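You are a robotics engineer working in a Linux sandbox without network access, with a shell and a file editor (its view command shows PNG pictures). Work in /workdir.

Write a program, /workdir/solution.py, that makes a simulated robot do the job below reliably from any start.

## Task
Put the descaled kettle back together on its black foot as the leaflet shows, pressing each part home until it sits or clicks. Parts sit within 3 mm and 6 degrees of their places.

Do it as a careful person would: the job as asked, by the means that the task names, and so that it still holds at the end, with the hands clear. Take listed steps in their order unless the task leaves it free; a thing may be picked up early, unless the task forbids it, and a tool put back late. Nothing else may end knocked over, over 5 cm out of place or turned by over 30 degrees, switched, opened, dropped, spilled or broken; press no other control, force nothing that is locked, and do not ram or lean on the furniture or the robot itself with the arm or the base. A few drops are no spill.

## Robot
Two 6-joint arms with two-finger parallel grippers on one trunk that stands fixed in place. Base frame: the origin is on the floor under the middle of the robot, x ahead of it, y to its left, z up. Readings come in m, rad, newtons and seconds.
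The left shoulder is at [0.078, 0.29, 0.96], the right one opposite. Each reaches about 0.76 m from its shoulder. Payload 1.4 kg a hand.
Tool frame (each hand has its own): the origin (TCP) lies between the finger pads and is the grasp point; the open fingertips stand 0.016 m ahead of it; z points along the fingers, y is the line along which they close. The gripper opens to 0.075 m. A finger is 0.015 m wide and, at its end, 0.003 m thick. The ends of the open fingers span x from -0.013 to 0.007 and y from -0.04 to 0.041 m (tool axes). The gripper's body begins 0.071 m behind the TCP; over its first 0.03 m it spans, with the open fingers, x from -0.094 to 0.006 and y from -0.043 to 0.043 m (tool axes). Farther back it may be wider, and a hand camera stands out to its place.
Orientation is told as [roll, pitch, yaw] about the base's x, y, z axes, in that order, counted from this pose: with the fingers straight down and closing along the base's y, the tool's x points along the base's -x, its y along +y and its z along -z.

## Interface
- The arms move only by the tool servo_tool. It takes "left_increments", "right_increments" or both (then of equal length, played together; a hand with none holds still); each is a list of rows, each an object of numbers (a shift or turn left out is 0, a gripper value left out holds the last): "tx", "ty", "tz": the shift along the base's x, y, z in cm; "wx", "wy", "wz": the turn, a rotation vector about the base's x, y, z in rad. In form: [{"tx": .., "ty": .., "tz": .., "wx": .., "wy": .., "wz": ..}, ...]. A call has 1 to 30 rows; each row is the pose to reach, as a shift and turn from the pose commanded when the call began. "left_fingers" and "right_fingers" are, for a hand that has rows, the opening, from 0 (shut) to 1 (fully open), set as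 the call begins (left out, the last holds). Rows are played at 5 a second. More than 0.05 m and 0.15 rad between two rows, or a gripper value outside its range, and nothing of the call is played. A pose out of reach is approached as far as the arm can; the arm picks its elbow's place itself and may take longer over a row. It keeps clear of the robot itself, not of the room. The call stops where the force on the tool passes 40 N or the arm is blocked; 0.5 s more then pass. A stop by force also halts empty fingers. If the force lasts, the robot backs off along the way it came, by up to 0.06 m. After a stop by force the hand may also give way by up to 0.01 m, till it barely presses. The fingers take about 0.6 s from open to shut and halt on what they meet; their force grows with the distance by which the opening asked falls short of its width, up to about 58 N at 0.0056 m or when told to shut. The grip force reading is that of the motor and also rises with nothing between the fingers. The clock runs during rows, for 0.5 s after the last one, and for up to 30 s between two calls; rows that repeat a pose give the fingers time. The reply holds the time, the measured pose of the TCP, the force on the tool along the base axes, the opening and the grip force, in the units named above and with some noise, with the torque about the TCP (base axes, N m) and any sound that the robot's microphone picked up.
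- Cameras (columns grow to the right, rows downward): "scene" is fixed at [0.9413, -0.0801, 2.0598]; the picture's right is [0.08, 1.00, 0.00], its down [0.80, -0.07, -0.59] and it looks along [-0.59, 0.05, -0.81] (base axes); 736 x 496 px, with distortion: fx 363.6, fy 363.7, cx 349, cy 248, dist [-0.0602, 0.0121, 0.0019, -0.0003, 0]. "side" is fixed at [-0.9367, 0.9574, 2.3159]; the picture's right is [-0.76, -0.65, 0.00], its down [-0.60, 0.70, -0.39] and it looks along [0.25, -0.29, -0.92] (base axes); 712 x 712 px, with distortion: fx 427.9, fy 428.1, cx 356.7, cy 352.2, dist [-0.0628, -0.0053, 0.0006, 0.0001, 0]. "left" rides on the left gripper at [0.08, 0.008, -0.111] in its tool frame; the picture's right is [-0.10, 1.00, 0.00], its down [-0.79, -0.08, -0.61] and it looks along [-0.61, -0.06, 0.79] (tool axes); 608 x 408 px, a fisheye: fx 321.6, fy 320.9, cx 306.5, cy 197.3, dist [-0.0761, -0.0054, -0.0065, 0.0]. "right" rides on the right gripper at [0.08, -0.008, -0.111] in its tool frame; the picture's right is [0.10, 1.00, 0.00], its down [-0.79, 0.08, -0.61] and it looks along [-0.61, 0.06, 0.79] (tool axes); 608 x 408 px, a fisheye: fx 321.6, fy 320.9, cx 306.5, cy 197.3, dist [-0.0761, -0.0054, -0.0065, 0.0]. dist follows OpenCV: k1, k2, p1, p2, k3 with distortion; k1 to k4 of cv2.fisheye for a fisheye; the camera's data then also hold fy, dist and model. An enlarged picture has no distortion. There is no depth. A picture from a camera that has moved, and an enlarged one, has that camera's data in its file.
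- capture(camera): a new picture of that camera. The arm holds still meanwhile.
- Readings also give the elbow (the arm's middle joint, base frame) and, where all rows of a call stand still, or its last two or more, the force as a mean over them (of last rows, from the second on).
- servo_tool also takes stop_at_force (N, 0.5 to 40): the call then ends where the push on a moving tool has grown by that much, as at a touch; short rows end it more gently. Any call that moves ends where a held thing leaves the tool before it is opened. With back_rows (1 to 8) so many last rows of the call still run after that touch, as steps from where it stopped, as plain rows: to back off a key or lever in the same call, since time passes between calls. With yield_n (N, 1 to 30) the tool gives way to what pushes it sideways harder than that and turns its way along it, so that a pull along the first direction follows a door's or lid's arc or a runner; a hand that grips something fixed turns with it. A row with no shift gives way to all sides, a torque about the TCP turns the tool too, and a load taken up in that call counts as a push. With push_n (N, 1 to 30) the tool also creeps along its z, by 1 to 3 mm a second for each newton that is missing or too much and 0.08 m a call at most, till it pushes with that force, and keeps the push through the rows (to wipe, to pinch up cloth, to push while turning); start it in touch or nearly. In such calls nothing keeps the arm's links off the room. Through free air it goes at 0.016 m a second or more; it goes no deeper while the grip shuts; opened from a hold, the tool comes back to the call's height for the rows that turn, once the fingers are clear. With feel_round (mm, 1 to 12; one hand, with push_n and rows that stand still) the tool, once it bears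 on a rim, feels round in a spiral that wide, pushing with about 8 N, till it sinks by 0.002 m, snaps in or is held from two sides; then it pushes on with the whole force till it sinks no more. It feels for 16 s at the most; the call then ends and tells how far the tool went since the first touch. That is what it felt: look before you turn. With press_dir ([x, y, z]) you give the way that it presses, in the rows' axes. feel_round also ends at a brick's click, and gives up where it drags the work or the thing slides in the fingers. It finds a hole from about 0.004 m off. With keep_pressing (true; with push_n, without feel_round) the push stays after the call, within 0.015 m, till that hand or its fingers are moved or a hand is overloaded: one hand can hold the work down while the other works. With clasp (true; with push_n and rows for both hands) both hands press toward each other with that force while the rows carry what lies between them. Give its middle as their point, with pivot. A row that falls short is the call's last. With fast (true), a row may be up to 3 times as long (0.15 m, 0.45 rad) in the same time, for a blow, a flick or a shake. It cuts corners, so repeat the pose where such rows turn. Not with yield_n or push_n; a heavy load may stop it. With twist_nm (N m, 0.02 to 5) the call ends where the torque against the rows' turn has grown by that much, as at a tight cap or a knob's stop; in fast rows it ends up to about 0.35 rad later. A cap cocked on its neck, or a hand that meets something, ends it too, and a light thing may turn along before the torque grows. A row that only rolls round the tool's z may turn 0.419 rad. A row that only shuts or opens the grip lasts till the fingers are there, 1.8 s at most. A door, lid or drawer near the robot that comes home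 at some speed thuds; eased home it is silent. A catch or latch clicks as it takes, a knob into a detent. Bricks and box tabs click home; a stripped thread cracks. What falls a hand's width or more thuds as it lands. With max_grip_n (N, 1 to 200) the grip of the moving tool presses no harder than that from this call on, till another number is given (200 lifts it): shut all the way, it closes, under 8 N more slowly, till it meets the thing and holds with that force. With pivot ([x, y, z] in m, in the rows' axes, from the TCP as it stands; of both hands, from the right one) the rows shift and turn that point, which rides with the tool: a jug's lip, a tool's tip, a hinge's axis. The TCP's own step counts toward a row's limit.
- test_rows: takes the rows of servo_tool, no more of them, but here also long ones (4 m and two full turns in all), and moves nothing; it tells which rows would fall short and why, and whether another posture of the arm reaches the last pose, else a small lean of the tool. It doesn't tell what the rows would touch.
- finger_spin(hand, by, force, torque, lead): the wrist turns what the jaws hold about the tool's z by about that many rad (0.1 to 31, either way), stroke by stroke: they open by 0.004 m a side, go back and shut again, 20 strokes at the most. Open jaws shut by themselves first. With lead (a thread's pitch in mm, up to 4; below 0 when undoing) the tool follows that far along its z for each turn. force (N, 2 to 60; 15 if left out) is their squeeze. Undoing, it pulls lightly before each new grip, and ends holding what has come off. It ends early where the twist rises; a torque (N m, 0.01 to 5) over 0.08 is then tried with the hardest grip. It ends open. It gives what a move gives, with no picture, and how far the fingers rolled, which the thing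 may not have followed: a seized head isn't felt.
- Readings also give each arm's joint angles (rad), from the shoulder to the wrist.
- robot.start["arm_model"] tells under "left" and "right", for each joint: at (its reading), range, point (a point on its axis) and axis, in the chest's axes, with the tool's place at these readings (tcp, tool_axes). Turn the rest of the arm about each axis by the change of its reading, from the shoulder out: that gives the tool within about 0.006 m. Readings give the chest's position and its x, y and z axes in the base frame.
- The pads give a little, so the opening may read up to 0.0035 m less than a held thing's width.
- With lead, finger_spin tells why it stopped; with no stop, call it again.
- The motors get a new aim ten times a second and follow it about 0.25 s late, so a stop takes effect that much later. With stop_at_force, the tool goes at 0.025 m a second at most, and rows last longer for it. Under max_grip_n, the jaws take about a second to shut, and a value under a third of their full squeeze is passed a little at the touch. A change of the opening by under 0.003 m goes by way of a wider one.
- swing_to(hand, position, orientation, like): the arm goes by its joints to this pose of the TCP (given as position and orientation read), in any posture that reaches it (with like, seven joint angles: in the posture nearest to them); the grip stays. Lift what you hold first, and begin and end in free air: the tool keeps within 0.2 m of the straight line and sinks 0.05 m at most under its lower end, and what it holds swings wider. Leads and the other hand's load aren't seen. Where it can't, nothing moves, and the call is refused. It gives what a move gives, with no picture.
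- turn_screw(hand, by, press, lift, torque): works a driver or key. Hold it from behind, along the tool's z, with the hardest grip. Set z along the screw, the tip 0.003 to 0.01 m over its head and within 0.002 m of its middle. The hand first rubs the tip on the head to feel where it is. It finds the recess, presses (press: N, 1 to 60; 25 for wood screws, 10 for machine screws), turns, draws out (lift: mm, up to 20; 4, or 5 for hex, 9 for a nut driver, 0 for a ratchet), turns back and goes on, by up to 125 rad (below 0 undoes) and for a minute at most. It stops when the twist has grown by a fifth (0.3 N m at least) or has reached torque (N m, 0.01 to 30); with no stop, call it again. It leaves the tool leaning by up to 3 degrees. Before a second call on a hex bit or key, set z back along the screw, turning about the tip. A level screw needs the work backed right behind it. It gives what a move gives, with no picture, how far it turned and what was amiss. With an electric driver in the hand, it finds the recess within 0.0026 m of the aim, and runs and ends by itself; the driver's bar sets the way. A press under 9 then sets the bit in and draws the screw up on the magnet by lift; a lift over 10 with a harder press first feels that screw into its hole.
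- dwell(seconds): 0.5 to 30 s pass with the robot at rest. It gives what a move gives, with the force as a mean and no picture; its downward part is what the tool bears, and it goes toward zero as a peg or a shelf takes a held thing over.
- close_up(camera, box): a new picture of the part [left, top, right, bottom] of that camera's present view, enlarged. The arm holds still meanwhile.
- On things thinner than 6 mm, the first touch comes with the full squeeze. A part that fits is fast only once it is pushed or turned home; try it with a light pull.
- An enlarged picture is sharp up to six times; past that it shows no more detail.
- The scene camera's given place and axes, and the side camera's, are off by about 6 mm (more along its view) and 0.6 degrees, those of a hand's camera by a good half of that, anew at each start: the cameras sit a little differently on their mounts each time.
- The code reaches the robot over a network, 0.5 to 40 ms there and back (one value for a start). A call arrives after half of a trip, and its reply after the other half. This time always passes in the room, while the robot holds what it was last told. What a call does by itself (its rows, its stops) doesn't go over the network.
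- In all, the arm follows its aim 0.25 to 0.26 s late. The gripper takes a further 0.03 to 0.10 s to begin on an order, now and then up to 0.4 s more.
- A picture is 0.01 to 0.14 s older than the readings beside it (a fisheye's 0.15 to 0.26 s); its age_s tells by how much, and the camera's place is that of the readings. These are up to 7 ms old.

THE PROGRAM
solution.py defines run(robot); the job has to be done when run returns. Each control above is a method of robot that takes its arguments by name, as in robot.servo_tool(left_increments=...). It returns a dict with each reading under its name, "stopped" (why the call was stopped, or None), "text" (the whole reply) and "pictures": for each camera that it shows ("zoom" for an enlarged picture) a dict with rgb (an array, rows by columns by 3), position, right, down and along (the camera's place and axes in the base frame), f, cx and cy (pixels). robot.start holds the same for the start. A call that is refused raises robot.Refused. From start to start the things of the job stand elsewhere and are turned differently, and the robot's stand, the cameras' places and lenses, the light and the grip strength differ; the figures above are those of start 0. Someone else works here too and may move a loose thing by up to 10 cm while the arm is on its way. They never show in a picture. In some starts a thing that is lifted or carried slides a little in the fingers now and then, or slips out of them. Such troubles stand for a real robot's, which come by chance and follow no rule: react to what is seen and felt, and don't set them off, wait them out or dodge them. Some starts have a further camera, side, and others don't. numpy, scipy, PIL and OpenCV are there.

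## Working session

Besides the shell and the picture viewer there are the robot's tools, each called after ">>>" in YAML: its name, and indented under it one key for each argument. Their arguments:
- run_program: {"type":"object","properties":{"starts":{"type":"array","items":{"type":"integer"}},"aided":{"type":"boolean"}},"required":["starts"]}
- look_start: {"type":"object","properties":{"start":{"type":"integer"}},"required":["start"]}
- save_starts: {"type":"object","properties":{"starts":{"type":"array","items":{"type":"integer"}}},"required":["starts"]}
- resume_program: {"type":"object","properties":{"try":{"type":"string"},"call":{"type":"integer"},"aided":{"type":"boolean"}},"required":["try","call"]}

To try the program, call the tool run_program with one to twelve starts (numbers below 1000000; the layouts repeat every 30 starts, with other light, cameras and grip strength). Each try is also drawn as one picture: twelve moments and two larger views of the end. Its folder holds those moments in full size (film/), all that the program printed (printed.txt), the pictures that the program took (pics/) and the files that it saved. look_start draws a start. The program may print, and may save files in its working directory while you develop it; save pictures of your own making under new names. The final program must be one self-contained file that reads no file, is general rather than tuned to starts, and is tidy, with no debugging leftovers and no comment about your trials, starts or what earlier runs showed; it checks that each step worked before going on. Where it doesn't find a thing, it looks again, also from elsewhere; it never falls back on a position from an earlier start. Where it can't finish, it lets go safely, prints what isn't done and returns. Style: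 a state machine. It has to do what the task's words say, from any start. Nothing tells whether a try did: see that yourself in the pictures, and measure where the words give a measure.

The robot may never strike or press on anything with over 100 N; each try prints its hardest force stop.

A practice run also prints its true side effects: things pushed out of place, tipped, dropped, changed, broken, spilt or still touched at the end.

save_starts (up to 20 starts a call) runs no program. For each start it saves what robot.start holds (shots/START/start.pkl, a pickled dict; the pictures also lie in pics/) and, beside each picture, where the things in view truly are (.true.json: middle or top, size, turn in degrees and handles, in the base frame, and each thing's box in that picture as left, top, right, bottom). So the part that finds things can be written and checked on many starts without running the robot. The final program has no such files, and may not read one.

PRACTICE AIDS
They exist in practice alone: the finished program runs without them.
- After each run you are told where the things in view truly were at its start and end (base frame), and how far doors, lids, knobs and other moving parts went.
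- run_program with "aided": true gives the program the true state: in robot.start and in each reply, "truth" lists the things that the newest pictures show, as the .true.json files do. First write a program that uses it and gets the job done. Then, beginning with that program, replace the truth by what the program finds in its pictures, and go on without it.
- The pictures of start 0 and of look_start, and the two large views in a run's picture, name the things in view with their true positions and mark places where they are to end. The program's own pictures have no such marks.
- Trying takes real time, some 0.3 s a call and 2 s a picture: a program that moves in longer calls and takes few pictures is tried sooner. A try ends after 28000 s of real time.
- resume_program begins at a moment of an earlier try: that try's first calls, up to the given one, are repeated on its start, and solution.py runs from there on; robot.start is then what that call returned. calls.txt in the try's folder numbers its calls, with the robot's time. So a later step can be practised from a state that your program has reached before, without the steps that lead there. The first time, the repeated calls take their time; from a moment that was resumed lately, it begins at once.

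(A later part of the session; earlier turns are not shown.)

View /tmp/a.png

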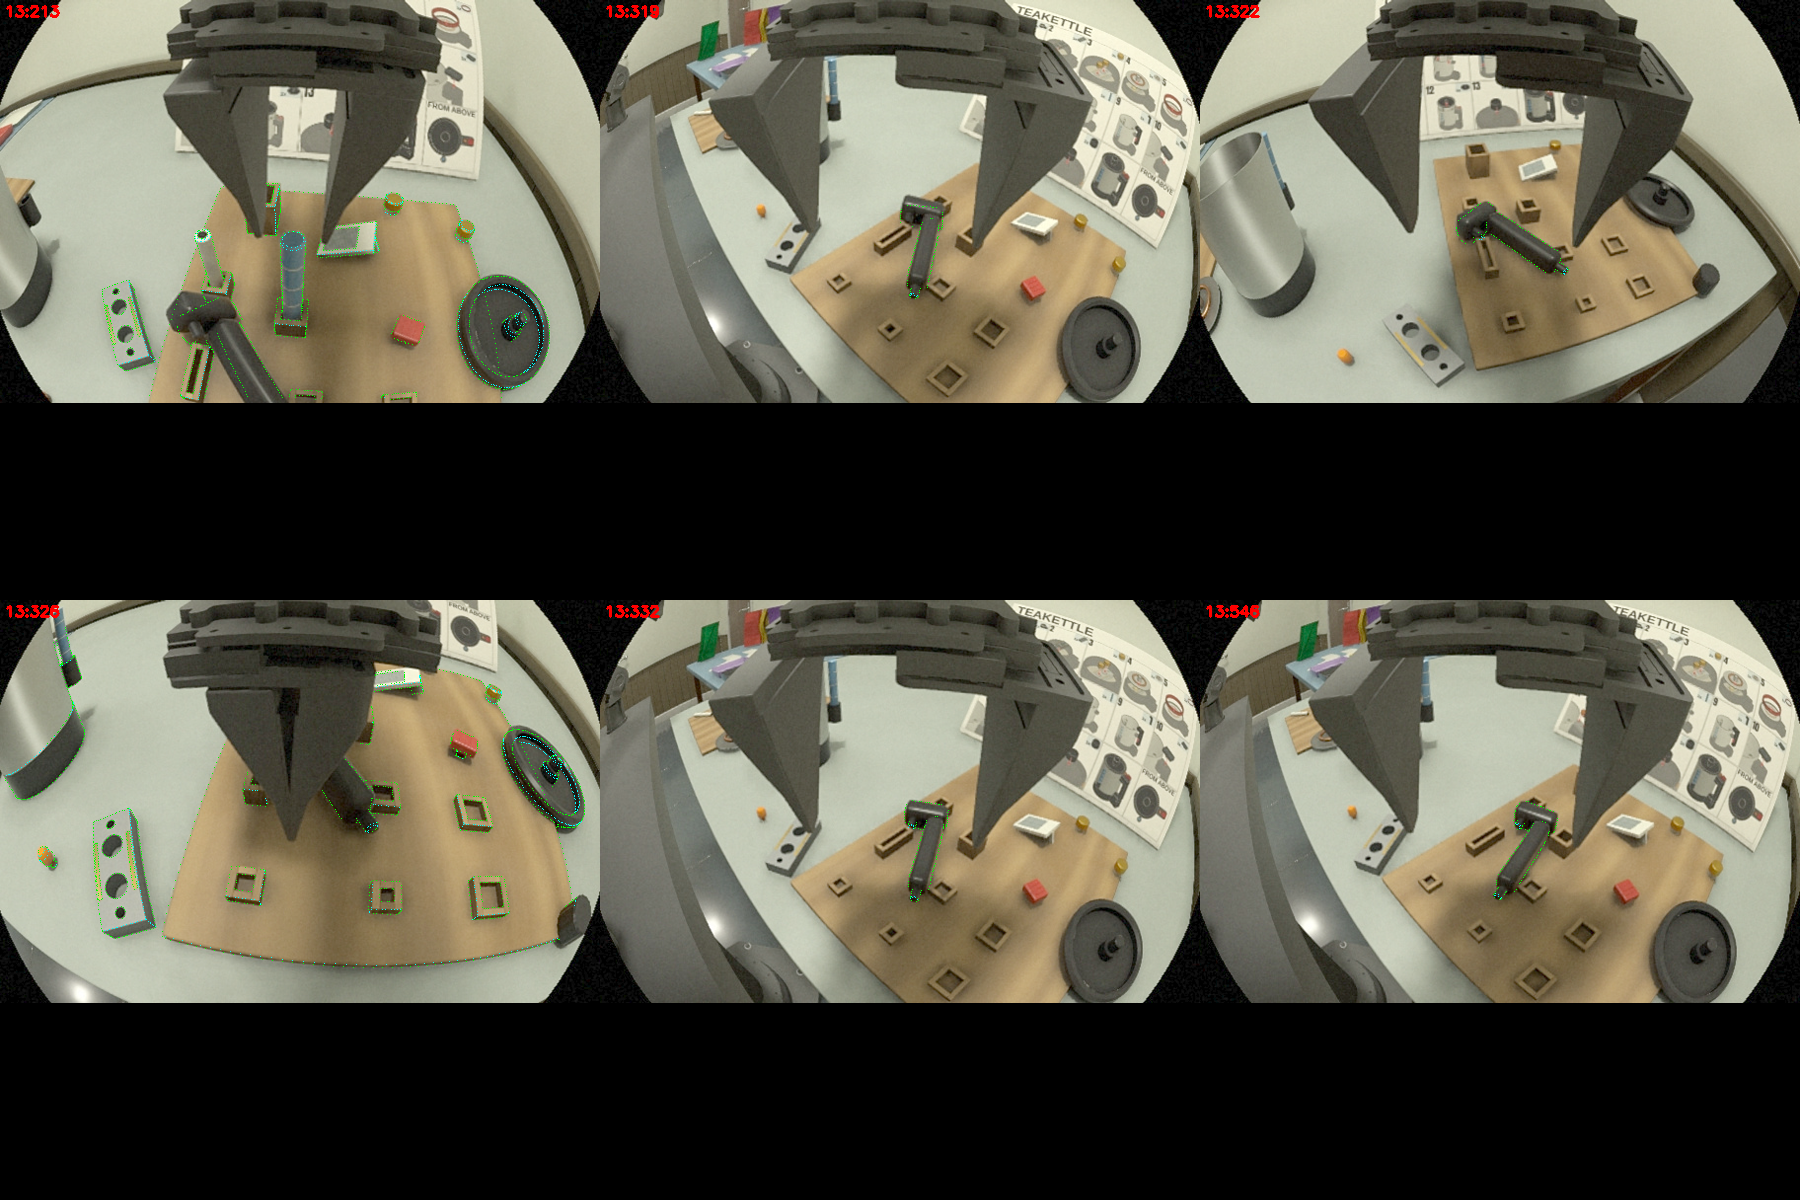

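```bash
cd /workdir && ls && wc -l src/*.py && cat src/o_job.py
```

```text
__pycache__
bak
bias.py
camtruth.pkl
camtruth.py
dev.py
dims.json
ed.py
exp1.py
fin.py
fiterr.py
full.py
land.py
lg.sh
lib.py
mk.sh
old_dev.py
part.py
pics
plan.py
plan.sh
pmodels.py
refit.py
refit2.py
runs
sfm.py
shots
smoke.py
snaps.py
solution.py
src
st.py
start0
tools.py
tr.py
v.py
views.pkl
w.py
   207 src/a_base.py
    54 src/b_camera.py
   225 src/c_shape.py
    51 src/d_paint.py
   302 src/e_fit.py
   313 src/f_parts.py
   303 src/g_arm.py
   310 src/h_bench.py
   226 src/i_survey.py
   118 src/j_room.py
   272 src/k_plan.py
   180 src/l_eyes.py
   466 src/m_skills.py
   138 src/n_seek.py
   184 src/o_job.py
   145 src/y_dev.py
  3494 total


# --------------------------------------------------------------------- job

class State(Enum):
    SURVEY = auto()
    CHOOSE = auto()
    TAKE = auto()
    SET_DOWN = auto()
    PUT_IN = auto()
    PRESS = auto()
    MEND = auto()
    NUDGE = auto()
    RECOVER = auto()
    SEEK = auto()
    INSPECT = auto()
    FINISH = auto()
    END = auto()


class Job:
    """The state machine. Each state is the method of its name, and returns the next one."""

    # How many setbacks, and how many moves in all, one step of the leaflet may take.
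    MOST_SETBACKS, MOST_MOVES = 14, 36
    # How far from its seat a part may be in height, sideways and in degrees.
    HOME = (2.5 * MM, 2.5 * MM, 5)
    OUTER = "foot jug gauge handle switch cap lens lid knob".split()

    def __init__(self, robot):
        self.robot, self.bench = robot, Bench(robot)
        self.surveyor = Survey(self.bench)
        self.setbacks, self.moves, self.mended = Counter(), Counter(), Counter()
        self.handling = self.watch = self.trouble = self.lost = None
        self.final = self.surveyed = self.inspected = False

    def run(self, state=State.SURVEY):
        while state is not State.END:
            try:
                state = getattr(self, state.name.lower())()
            except (Setback, self.robot.Refused) as trouble:
                print(f"Setback: {trouble}.")
                self.trouble = trouble
                if state in (State.TAKE, State.SET_DOWN, State.PUT_IN):
                    self.handling.part.spurned += [self.handling.hold] * (3 if isinstance(trouble, Awkward) else 1)
                self.setbacks[self.bench.due] += 5 if isinstance(trouble, Missing) else 1
                state = State.RECOVER if self.setbacks[self.bench.due] < self.MOST_SETBACKS else State.FINISH

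    def survey(self):
        self.surveyor.run()
        self.surveyed = True
        return State.CHOOSE

    def choose(self):
        bench, due = self.bench, self.bench.due
        if bench.open_catches() > 0 and not any(arm.held for arm in bench.arms):
            return State.MEND
        self.mended.clear()
        bench.catches_given_up = max(0, bench.catches_given_up + min(bench.open_catches(due if due and due.entered else None), 0))
        if due is None:
            return State.FINISH if self.inspected else State.INSPECT
        self.moves[due] += 1
        if self.moves[due] > self.MOST_MOVES:
            return State.FINISH
        if not (due.known and bench.foot.known):
            return State.SEEK
        if bench.site is None:
            bench.site = choose_site(bench)
        if due.entered and not bench.holder(due):
            self.watch = None
            return State.PRESS
        if not any(arm.held for arm in bench.arms):
            Search(self.surveyor).check_table()
        part, plan = next_move(bench, due)
        if not plan.move and bench.holder(part):
            raise Lost(part)
        if not plan.move:
            return State.NUDGE
        self.handling, self.final = Handling(bench, part, plan.move), plan.final
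        return State.TAKE

    def take(self):
        if not self.handling.arm.held:
            self.handling.take()
        return State.PUT_IN if self.final and self.bench.due.host else State.SET_DOWN

    def set_down(self):
        self.handling.set_down()
        if self.final:
            Search(self.surveyor).check_heading(self.bench.foot)
            shift, turn = gap(self.bench.site, self.bench.foot.T)
            self.bench.foot.seated = norm(shift) < 7 * MM and norm(turn) < 4 * DEG
        return State.CHOOSE

    def put_in(self):
        self.handling.bring()
        self.handling.put_in()
        self.watch = self.handling.watch
        return State.PRESS

    def press(self):
        bench, part = self.bench, self.bench.due
        part.hang(part.host)
        Pressing(bench, part, self.watch).run()
        if not part.within(*self.HOME):
            raise Setback(f"the {part.name} does not go home")
        part.seated = True
        return State.CHOOSE

    def mend(self):
        """Press the parts whose catch may have given way, one after the other, beginning under the last one put in."""
        bench = self.bench
        seated = [part for part in bench.parts[::-1] if part.seated]
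        suspect = min([part for part in seated[0].line()[1:] + seated if part.kind.catch and not bench.buried(part)], key=self.mended.__getitem__, default=None)
        if suspect and self.mended[suspect] < 2:
            self.mended[suspect] += 1
            Pressing(bench, suspect).run(2 * self.mended[suspect])
        else:
            bench.catches_given_up += bench.open_catches()
        return State.CHOOSE

    def nudge(self):
        self.lost = self.bench.due
        nudge(self.bench, self.lost)
        return State.SEEK

    def recover(self):
        bench = self.bench
        if not self.surveyed:
            return State.SURVEY
        if isinstance(self.trouble, Lost):
            self.lost = self.trouble.part
        if isinstance(self.trouble, Crowded):
            bench.elbow_room += 0.012
        for arm in bench.arms:
            if arm.held:
                arm.set_fingers(0.0)
            if arm.held and arm.width < EMPTY:
                self.lost, arm.held = arm.held, None
                self.lost.hang(None, shifted(self.lost.T, -EZ * bench.lift_of(self.lost.shape, self.lost.T)))
        for arm in bench.arms:
            if not arm.held:
                park(bench, arm)
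        return State.SEEK if self.lost else State.CHOOSE

    def seek(self):
        bench = self.bench
        part, self.lost = self.lost or (bench.due if bench.foot.known else bench.foot), None
        if bench.holder(part):
            unload(bench, bench.holder(part))
        Search(self.surveyor).run(part)
        return State.CHOOSE

    def inspect(self):
        """Look at the finished kettle from two sides; what does not sit any more is due again."""
        bench = self.bench
        self.inspected = True
        outer = [part for part in bench.parts if part.kind.name in self.OUTER]
        for arm, sights in zip(bench.arms, ("switch", "gauge")):
            park(bench, bench.other(arm))
            part = next(part for part in outer if part.kind.name == sights)
            take_vantage(bench, bench.other(arm), [bench.other(arm).tool.T], part, part.T)
            look = Look(bench, [arm], bench.kettle_at(bench.site))
            for part in outer:
                part.covariance = part.covariance + doubt(1, 1)
            look.fit(outer, outer)
            for part in outer[1:]:
                if colour_score(look.pictures[0], part, bench.screens)[1] > 0.4:
                    part.seated &= look.verdict(part) > Look.SEEN and part.within(*self.HOME)
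        return State.CHOOSE

    def finish(self):
        bench = self.bench
        for arm in sorted(bench.arms * 2, key=lambda arm: bool(arm.held)):
            try:
                if arm.held:
                    unload(bench, arm)
                park(bench, arm)
            except (Setback, self.robot.Refused) as trouble:
                print(f"Setback: {trouble}.")
        left = [part.name for part in bench.parts if not part.seated]
        left += ["a catch that does not click"] * (bench.open_catches() + bench.catches_given_up > 0)
        print(f"Not done: {', '.join(left)}." if left else "The kettle is together.")
        return State.END
```

```bash
cd /workdir && cat src/m_skills.py
```

```text
# ------------------------------------------------------------------ skills

def route_to(bench, arm, q, width=None):
    riders = [hand_balls(arm.width if width is None else width)]
    riders += [load_balls(body.shape, inv(arm.tool.T) @ body.T) for body in bench.known if arm.tool in body.line()]
    return Room(bench, arm).route(q, np.vstack(riders))


def travel(bench, arm, q, width=None):
    """Take an arm, with what it holds, to a posture by a free way."""
    corners = route_to(bench, arm, q, width)
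    if corners is None:
        raise Awkward(f"there is no free way for the {arm.name} arm")
    arm.sweep(corners, width)


def reach(bench, arm, T, width=None):
    travel(bench, arm, arm.within_limits(arm.solve(T)[0]), width)


def park(bench, arm):
    if norm(arm.q - arm.parked) > 0.15:
        travel(bench, arm, arm.parked)


def take_vantage(bench, worker, tools, part, T):
    """Bring the other hand to where it sees a part well; tells whether it got there."""
    helper = bench.other(worker)
    for q in itertools.islice(vantages(bench, worker, tools, part, T), 4):
        corners = route_to(bench, helper, q, WIDEST)
        if corners:
            helper.sweep(corners, WIDEST)
            return True
    return False


def check_grip(arm):
    if arm.held and arm.width < EMPTY:
        raise Lost(arm.held)


def push_at(bench, point, force):
    """A push down on a point of the kettle; beyond the foot's edge it leans inward, so as not to tip the kettle."""
    out = (point - bench.foot.T[:3, 3]) * (1, 1, 0)
    return -force * (EZ + unit(out) * np.interp(norm(out), (0.057, 0.085), (0, 0.2)))


class Watch:
    """Both hands' view of a part and of the kettle while the part is put in."""

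    def __init__(self, bench, arm, part):
        self.bench, self.arm, self.part = bench, arm, part
        self.arms, self.support = [arm], np.full(2, 0.8)

    def call_helper(self, tools, T):
        if take_vantage(self.bench, self.arm, tools, self.part, T):
            self.arms = [self.arm, self.bench.other(self.arm)]

    def _jolted(self, mm):
        return {self.bench.foot: (self.bench.foot.local, doubt((mm, mm, 0.3), (0.1, 0.1, mm)))}

    def _long_shots(self, look, loosened):
        for guess in look.realignments(self.part.host.line(), [self.part] * bool(self.arm.held) + self.arm.fingers):
            yield self._jolted(8) | loosened | guess
        for slip in look.slips(self.part) if self.arm.held else ():
            yield self._jolted(3) | slip

    def see(self, unrest):
        """Measure the part against its seat; the unrest is how far (mm) things may well have moved since last seen."""
        bench, part, foot, hosts = self.bench, self.part, self.bench.foot, self.part.host.line()
        check_grip(self.arm)
        seat = Frame(part.goal, shape=part.shape)
        look = Look(bench, self.arms, np.vstack([around(part, 0.012), around(seat, 0.012), around(part.host, 0.01)]))
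        foot.covariance = foot.covariance + doubt((unrest, unrest, 0.02), (0.01, 0.01, unrest))
        for host in hosts[:-1]:
            host.local, host.covariance = blend(host.seat_near(), host.local, 0.6), doubt(0.35, (0.3, 0.3, 1))
        if self.arm.held:
            part.covariance = part.covariance + slide_doubt(part, 0.3, 0.6)
            guesses = [{part: (part.local, slide_doubt(part, 4, 8))}]
        else:
            guesses = [{part: (part.local, doubt(5, 8))}, {part: (part.seat_near(), doubt((0.5, 0.5, 1), 1.5))}]
            part.local = blend(shifted(part.seat_near(), EZ * part.miss()[0][2]), part.local, 0.5)
            part.covariance = doubt((0.6, 0.6, 2), (1.5, 1.5, 2.5))
        look.fit([part] + hosts, [part] + hosts, [self._jolted(3) | guess for guess in guesses])
        support = np.array([look.least_verdict([part]), look.least_verdict(hosts)])
        if (support < 0.8 * self.support).any():
            look.consider(self._long_shots(look, guesses[-1]))
            support = np.array([look.least_verdict([part]), look.least_verdict(hosts)])
        self.support = support
        if support[1] < 0.85 * Look.SEEN:
            raise Lost(foot)
        if look.verdict(part) < Look.SEEN:
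            raise Lost(foot if part.seated else part)


class Handling:
    """One part's move by one arm: take it up, then set it down or fit it."""

    GRIP = 35
    PUSHES = (3, 6)

    def __init__(self, bench, part, move):
        self.bench, self.part, self.move, self.arm = bench, part, move, move.arm
        self.hold, self.watch, self.verdict = move.grasp.tool, Watch(bench, move.arm, part), 1.0

    def _tool_for(self, T, height=0.0):
        return shifted(T @ inv(self.part.local), EZ * height)

    def _see_around(self):
        """A wide look, which places the hand among the boards and the other parts."""
        bench, part = self.bench, self.part
        look = Look(bench, [self.arm])
        others = [body for body in bench.lying if body is not part and norm(body.middle - part.middle) < 0.2]
        part.covariance = into(part.T, doubt((2, 2, 0.7), (2, 2, 3)))
        before = part.T
        look.fit([part] + others + bench.boards, [part], [{part: (before, into(before, doubt((8, 8, 1), (3, 3, 15))))}])
        if look.verdict(part) < Survey.SURE:
            look.consider(look.shoves(part, [part], 0.1))
            look.consider(look.tumbles(part))
        if look.verdict(part) < np.interp(norm(gap(before, part.T)[0]), (0.008, 0.02), (Look.SEEN, 0.45)):
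            part.local = before
            raise Lost(part)

    def _see_lying(self):
        part = self.part
        look = Look(self.bench, [self.arm], around(part, 0.012))
        part.covariance = part.covariance + into(part.T, doubt((0.7, 0.7, 0.1), 1.5))
        look.fit([part], [part])
        if look.verdict(part) < Survey.SURE:
            look.consider([{part: (part.local, doubt(4, 12))}] + look.tumbles(part))
        self.verdict = look.verdict(part)
        if self.verdict < Look.SEEN:
            raise Lost(part)
        return look

    def _see_held(self):
        part = self.part
        check_grip(self.arm)
        look = Look(self.bench, [self.arm], around(part, 0.014))
        look.fit([part], [part], [{part: (part.local, slide_doubt(part, 4, 8))}])
        if look.verdict(part) < max(0.9 * self.verdict, 0.45):
            look.consider(look.slips(part))
        self.verdict = look.verdict(part)
        if self.verdict < Look.SEEN:
            raise Lost(part)
        self._check_hold()

    def _check_place(self, tool, mm, degrees):
        """Make sure that the part still lies much as it did when a tool pose was chosen for it."""
        shift, turn = gap(tool, self.part.T @ self.hold)
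        if norm(shift) > mm * MM or norm(turn) > degrees * DEG:
            raise Setback(f"the {self.part.name} lies otherwise than was thought")

    def take(self):
        arm, part, stop = self.arm, self.part, self.move.source
        part.hang(None, stop.part)
        part.pushed = False
        park(self.bench, self.bench.other(arm))
        reach(self.bench, arm, shifted(stop.tool, stop.way_off), stop.opening)
        self._see_around()
        if len(part.kind.twins) == 1:
            settle_twins(self._see_lying().pictures, part, self.bench.screens)
        self._check_place(stop.tool, 7, 12)
        arm.settle(shifted(part.T @ self.hold, 0.8 * stop.way_off), (1.2, 3, 1.5, 1.5))
        planned = part.T @ self.hold
        arm.glide(planned, 6 * MM)
        try:
            self._see_lying()
            self._check_place(planned, 5, 9)
            arm.settle(part.T @ self.hold, (0.9, 0.9, 1.5, 1.5))
            arm.set_fingers(0.0, max_grip_n=self.GRIP)
            arm.set_fingers(None)
            if arm.width < EMPTY or abs(arm.width + MM - self.move.grasp.width) > 3 * MM:
                raise Lost(part)
        except Setback:
            self._let_go(stop)
            raise
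        part.local = nudged(np.eye(4), offset(arm.tool.T, part.T @ self.hold) * (1, 0, 1, 0, 1, 0)) @ inv(self.hold)
        part.parent, part.covariance, arm.held = arm.tool, slide_doubt(part, 1, 2.5), part
        arm.lag.forget(1)
        arm.glide(shifted(arm.tool.T, EZ * stop.rise), 8 * MM)
        self._see_held()

    def _check_hold(self):
        """Make sure that the part is still held much as the move was planned."""
        shift, turn = gap(self.hold, inv(self.part.local))
        if norm(shift) > 4 * MM or norm(turn) > 9 * DEG:
            raise Setback(f"the {self.part.name} has slid in the fingers")

    def _let_go(self, stop):
        self.arm.held = None
        self.arm.set_fingers(stop.opening)
        self.arm.glide(shifted(self.arm.tool.T, stop.way_off), 8 * MM)

    def set_down(self):
        arm, part, stop = self.arm, self.part, self.move.target
        reach(self.bench, arm, self._tool_for(stop.part, stop.rise))
        self._see_held()
        arm.settle(self._tool_for(stop.part, 6 * MM), (2, 2, 1, 3))
        arm.bear(self._tool_for(stop.part, -MM), -EZ, carry(part.local, part.kind.centre))
        part.hang(None, self.bench.rest_of(part.kind, part.T, 42))
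        self._let_go(stop)
        self._see_around()

    def _over_seat(self, height):
        return self._tool_for(self.part.goal_near(self.move.target.tool @ self.part.local), height)

    def _see(self, unrest):
        self.watch.see(unrest)
        self._check_hold()

    def bring(self):
        arm, part, stop, kind = self.arm, self.part, self.move.target, self.part.kind
        reach(self.bench, arm, self._over_seat(kind.approach))
        tools = [self._over_seat(kind.approach - 0.01), arm.tool.T, stop.tool, shifted(stop.tool, stop.way_off)]
        self.watch.call_helper(tools, tools[0] @ part.local)
        self._see(1.5)

    def _line_up(self, aside):
        arm, part, kind = self.arm, self.part, self.part.kind
        for _ in range(4):
            arm.settle(shifted(self._over_seat(kind.entry + 3.5 * MM), aside), (0.4, 1.3, kind.askew / 2, 0.4), part.local[:3, 3])
            self._see(0.3)
            shift, turn = part.miss()
            if norm((shift - aside)[:2]) < 0.6 * MM and norm(turn / (kind.askew, kind.askew, 1.2)) < DEG:
                break

    def _enter(self, lowest):
        """Lower the part gently into the mouth of its seat; where it lands on the rim, sway it, then try a little to each side."""
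        arm, part = self.arm, self.part
        inward = math.atan2(*(arm.chain.points[0] - part.goal[:3, 3])[1::-1])
        asides = spokes(inward + np.arange(-1, 6) * 0.8 * math.pi) * np.array([0, 0.7, 0.9, 0.9, 1.1, 1.1, 1.5])[:, None] * MM
        for aside in asides[:None if len(self.watch.arms) > 1 else 3]:
            self._line_up(aside)
            arm.bear(shifted(self._over_seat(max(part.kind.entry - 7.5 * MM, lowest)), aside), np.zeros(3), part.local[:3, 3])
            self.watch.see(0.6)
            if not part.entered and part.within(part.kind.entry + 2 * MM, 4 * MM, 5):
                arm.sway(shifted(self._over_seat(part.miss()[0][2] - 1.5 * MM), aside), part.local[:3, 3])
                self.watch.see(1)
            if part.entered:
                return
            arm.withdraw(EZ * (part.kind.entry + 4 * MM - part.miss()[0][2]))
            self._see(1)
        raise Awkward(f"the {part.name} does not go in")

    def put_in(self):
        """Bring the part into its seat, push it lightly if the hand can follow it that far, and let go.

        A part on another with a catch is let go before it clicks, as a click in the hand may jerk that catch open.
        """
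        bench, arm, part, stop = self.bench, self.arm, self.part, self.move.target
        drop = part.kind.approach - stop.rise
        lowest = drop if drop > 5 * MM else 2.5 * MM if part.kind.catch and part.host.kind.catch else 0.0
        try:
            self._enter(lowest)
        except Setback:
            arm.withdraw(EZ * max(part.kind.approach - part.miss()[0][2], MM))
            raise
        for force in (1.2,) * bool(part.miss()[0][2] > lowest + 2.5 * MM) if lowest else self.PUSHES:
            arm.bear(self._over_seat(lowest), push_at(bench, part.goal[:3, 3], force), part.local[:3, 3])
            part.pushed = not lowest
            if part.kind.catch and bench.open_catches(part) <= 0:
                break
        arm.bear(self._over_seat(lowest), np.zeros(3), part.local[:3, 3])
        shift = part.miss()[0]
        part.hang(part.host, shifted(part.goal_near(part.T), EZ * max(shift[2], 0)))
        self._let_go(stop)


FINGERTIP = np.array([0, 0, 16.5]) * MM
HOVER = 0.022


def fingertip_poses(spot, leans):
    """Tool poses, upright or at some leans (degrees), that put the shut fingertips on a spot."""
    tilts = [np.zeros(3)] + [way * lean * DEG for lean in leans for way in spokes(np.arange(8) * math.pi / 4)]
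    turns = [rot(tilt) @ rot(EZ * yaw) @ FINGERS_DOWN for tilt in tilts for yaw in np.arange(0, 360, 15) * DEG]
    return np.array([pose(R, spot - R @ FINGERTIP) for R in turns])


def pokes(bench, arm, spot, partner, shunned=np.zeros(3)):
    """Tool poses and postures in which an arm can press on a spot, best first; the hand keeps back from one side."""
    tools = fingertip_poses(spot, (12, 25))
    joints, margins = arm.solve(shifted(tools, EZ * 6 * MM))
    room = Room(bench, arm, partner=[partner])
    costs = 0.4 * np.linalg.norm(joints - arm.q, axis=1) + 24 * (1 + tools[:, 2, 2]) + 2 * np.exp(-margins / 0.15)
    for i in np.argsort(costs + 40 * (carry_each(tools, ROUGH_HAND[:, :3]) @ shunned).max(1)):
        if margins[i] > 0.07 and room.clearance(joints[i], hand_balls(0.0)) > 3 * MM:
            yield tools[i], joints[i]


def hover(bench, arm, T):
    """Bring the shut fingers over a place where they are to press."""
    above = shifted(T, EZ * HOVER)
    if route_to(bench, arm, arm.solve(above)[0], 0.0) is None:
        park(bench, bench.other(arm))
    reach(bench, arm, above, 0.0)


def lowest_edge(T):
    """From the middle of the shut fingertips to where they first meet a level top."""
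    return -T[:3, :3] @ (np.clip(T[2, :3] / 0.1, -1, 1) * (5.5, 2.4, 0) * MM)


def push_down(arm, T, depth, force):
    arm.settle(shifted(T, EZ * 4 * MM), (1, 2, 2, 3), FINGERTIP)
    arm.bear(shifted(T, -EZ * depth), force, FINGERTIP)


@contextmanager
def steadied(bench, spot):
    """Hold the kettle's other side down, if a push on a spot would tip it; gives the arms that are free to push."""
    out = (spot - bench.foot.T[:3, 3]) * (1, 1, 0)
    worker, helper = sorted(bench.arms, key=lambda arm: -arm.side * out[1])
    if norm(out) > 0.06:
        top = [part for part in bench.parts if part.seated and part.kind.name in ("jug", "lid")][-1]
        rest = min(carry(top.T, top.kind.spots), key=lambda rest: rest @ (unit(out) - 0.2 * helper.side * EY))
        for T, q in itertools.islice(pokes(bench, helper, rest, worker.parked, unit(out)), 6):
            if any(pokes(bench, worker, spot, q)):
                relative = inv(top.T) @ T
                hover(bench, helper, T)
                Look(bench, [helper], around(top, 0.012)).fit(top.line(), [bench.foot])
                try:
                    push_down(helper, top.T @ relative, 0.0, -8 * EZ)
                    yield [worker]
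                finally:
                    helper.withdraw(EZ * HOVER)
                return
    yield bench.arms


class Pressing:
    """Presses a part that stands in its seat home, no harder than it takes."""

    # The push (N) for a part with no catch, how later pushes grow, and the most that the kettle bears unsteadied.
    PLAIN, MORE, LIGHT = 7, np.array([0, 2.5, 5.5, 9]), 6.6

    def __init__(self, bench, part, watch=None):
        self.bench, self.part, self.watch, self.snaps = bench, part, watch, bench.heard("snap")

    def _see(self):
        part = self.part
        self.watch.see(1.5)
        if part.kind.catch and self.sits:
            part.local = blend(part.seat_near(), part.local, 0.2)
        if not part.entered:
            raise Setback(f"the {part.name} is not in its seat")

    @property
    def sits(self):
        if self.part.kind.catch:
            return self.bench.open_catches(self.part) <= 0
        return self.part.pushed and self.part.within(MM, 2 * MM, 3.5)

    def _poke(self, arms, spot, force):
        """Press with the shut fingertips; tells whether they could reach the spot."""
        bench, part = self.bench, self.part
        point = carry(part.T, spot)
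        for arm in sorted(arms, key=lambda arm: norm(arm.tool.T[:3, 3] - point)):
            other = bench.other(arm)
            for T, _ in pokes(bench, arm, point, other.parked if other in arms else other.q):
                if not self.watch or arm.width > EMPTY or arm.distance(arm.q, arm.solve(shifted(T, EZ * HOVER))[0]) > 8 * MM:
                    hover(bench, arm, T)
                    self.watch = Watch(bench, arm, part)
                    self._see()
                T = shifted(T, carry(part.T, spot) - point - lowest_edge(T) * (len(part.kind.spots) == 1))
                push_down(arm, T, np.clip(part.miss()[0][2], 0, 0.02), push_at(bench, point, force) if other in arms else -force * EZ)
                arm.withdraw(EZ * (T[2, 3] + HOVER - arm.tool.T[2, 3]))
                return True
        return False

    def _pinch(self, force):
        """Push a part that others cover by holding it lightly at its sides."""
        bench, part = self.bench, self.part
        rooms = [Room(bench, arm, [body for body in bench.lying if body is not part], [bench.other(arm).parked]) for arm in bench.arms]
        station = Station(rooms, part.kind, part.kind.variants(part.T), 0.0, Planner.TAKING)
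        move = best_move(station, station, 20)
        if not move:
            raise Setback(f"no finger can reach the {part.name}")
        arm, hold, stop = move.arm, inv(part.T) @ move.source.tool, move.source
        park(bench, bench.other(arm))
        reach(bench, arm, shifted(stop.tool, stop.way_off), stop.opening)
        self.watch = Watch(bench, arm, part)
        for share in (0.8, 0):
            self._see()
            arm.settle(shifted(part.T @ hold, share * stop.way_off), (0.9, 1.5, 1.5, 1.5))
        arm.set_fingers(0.0, max_grip_n=12)
        arm.set_fingers(None)
        arm.bear(shifted(arm.tool.T, -EZ * MM), push_at(bench, part.middle, force), PINCH)
        arm.bear(part.T @ hold, np.zeros(3), PINCH)
        arm.set_fingers(stop.opening)
        arm.glide(shifted(arm.tool.T, stop.way_off), 8 * MM)

    def _press(self, arms, force):
        """Press where the part stands highest and, if need be, lowest; tells whether that is enough.

        After a click, it is more likely another catch that is open.
        """
        part, clicked = self.part, self.bench.heard("snap") > self.snaps
        spots = sorted(part.kind.spots, key=lambda spot: -carry(part.T, spot)[2])
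        for order in (spots, spots[::-1])[:len(spots)]:
            if not any(self._poke(arms, spot, force) for spot in order):
                self._pinch(min(force, self.LIGHT))
            part.pushed = True
            self._see()
            if self.sits:
                return True
        return clicked

    def run(self, rounds=None):
        if self.watch:
            self._see()
        forces = (self.part.kind.catch or self.PLAIN) + self.MORE[:rounds]
        light, firm = forces[forces < self.LIGHT], forces[forces > self.LIGHT]
        if not (self.watch and self.sits) and not any(self._press(self.bench.arms, force) for force in light) and len(firm):
            with steadied(self.bench, carry(self.part.T, self.part.kind.spots[0])) as arms:
                any(self._press(arms, force) for force in firm)


def nudge(bench, part, length=0.035):
    """Shove a part that no grasp can take toward where it lies freer and in easier reach."""
    skin, others = carry(part.T, part.shape.skin), [body for body in bench.lying if body is not part]
    middle = np.r_[carry(part.T, part.kind.centre)[:2], bench.ground(skin).max() + 5 * MM]
    rooms, choices = {}, []
    for arm in bench.arms:
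        rooms[arm] = [Room(bench, arm, bodies, [bench.other(arm).parked]) for bodies in (others + [part], others)]
        for way in spokes(np.arange(12) * math.pi / 6):
            moved = skin[::4] + way * length
            if bench.in_zone(moved, 0.01).all() and bench.ground(moved).max() < middle[2]:
                cost = abs(norm((moved.mean(0) - arm.chain.points[0])[:2]) - 0.38) - min(rooms[arm][1].coarse.query(moved)[0].min(), 0.03)
                tools = fingertip_poses(middle + way * (((skin - middle) @ way).min() - 0.01), (20, 35, 50))
                joints, margins = arm.solve(np.array([shifted(tools, way * step) for step in np.linspace(0, length + 0.01, 4)]))
                choices += [(cost + 0.03 * tools[i, 2, 2], arm, joints[:, i]) for i in np.flatnonzero(margins.min(0) > 0.07)]
    for _, arm, path in sorted(choices, key=lambda choice: choice[0]):
        if all(room.clearance(q, hand_balls(0.0)).min() > 2 * MM for room, q in zip(rooms[arm], (path[:1], path))):
            park(bench, bench.other(arm))
            travel(bench, arm, arm.displaced(path[0], EZ * HOVER), 0.0)
            Look(bench, [arm]).fit(bench.fixtures, [])
            arm.settle(arm.pose_at(path[0]), (2, 1, 3, 3), FINGERTIP)
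            arm.bear(arm.pose_at(path[-1]), np.zeros(3), FINGERTIP, 6 * MM)
            arm.sweep([path[-2], arm.displaced(path[-2], EZ * 0.04)])
            return
    raise Setback(f"the {part.name} can be neither taken nor shoved")


def unload(bench, arm):
    """Put down, by feel, a part that may hang anyhow in the fingers."""
    part, move = arm.held, Planner(bench, arm.held).aside().move
    if move:
        T = move.target.tool
    else:
        spots = np.array(list(itertools.product(np.arange(0.3, 0.5, 0.02), arm.side * np.arange(0.1, 0.5, 0.02), [0.0])))
        spots = spots[bench.in_zone(spots, part.shape.radius + 0.02)]
        spot = spots[cKDTree(Room(bench, arm).coarse.data[:, :2]).query(spots[:, :2])[0].argmax()]
        T = pose(FINGERS_DOWN, spot + EZ * (bench.ground(spot) + FINGERTIP[2] + 3 * MM))
    hang = np.linalg.norm(carry(part.local, part.shape.skin), axis=1).max()
    lowest, highest = TABLE_TOP + hang + 0.02, TABLE_TOP + hang + 0.19
    for q, height in ((arm.q, highest), (arm.solve(T)[0], highest), (arm.solve(T)[0], lowest)):
        travel(bench, arm, arm.displaced(q, EZ * max(height - arm.pose_at(q)[2, 3], 0.01)))
    arm.touch_down(T)
    part.hang(None)
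    arm.held = None
    arm.set_fingers(arm.width + 0.012)
    arm.withdraw(-0.04 * arm.tool.T[:3, 2])
```

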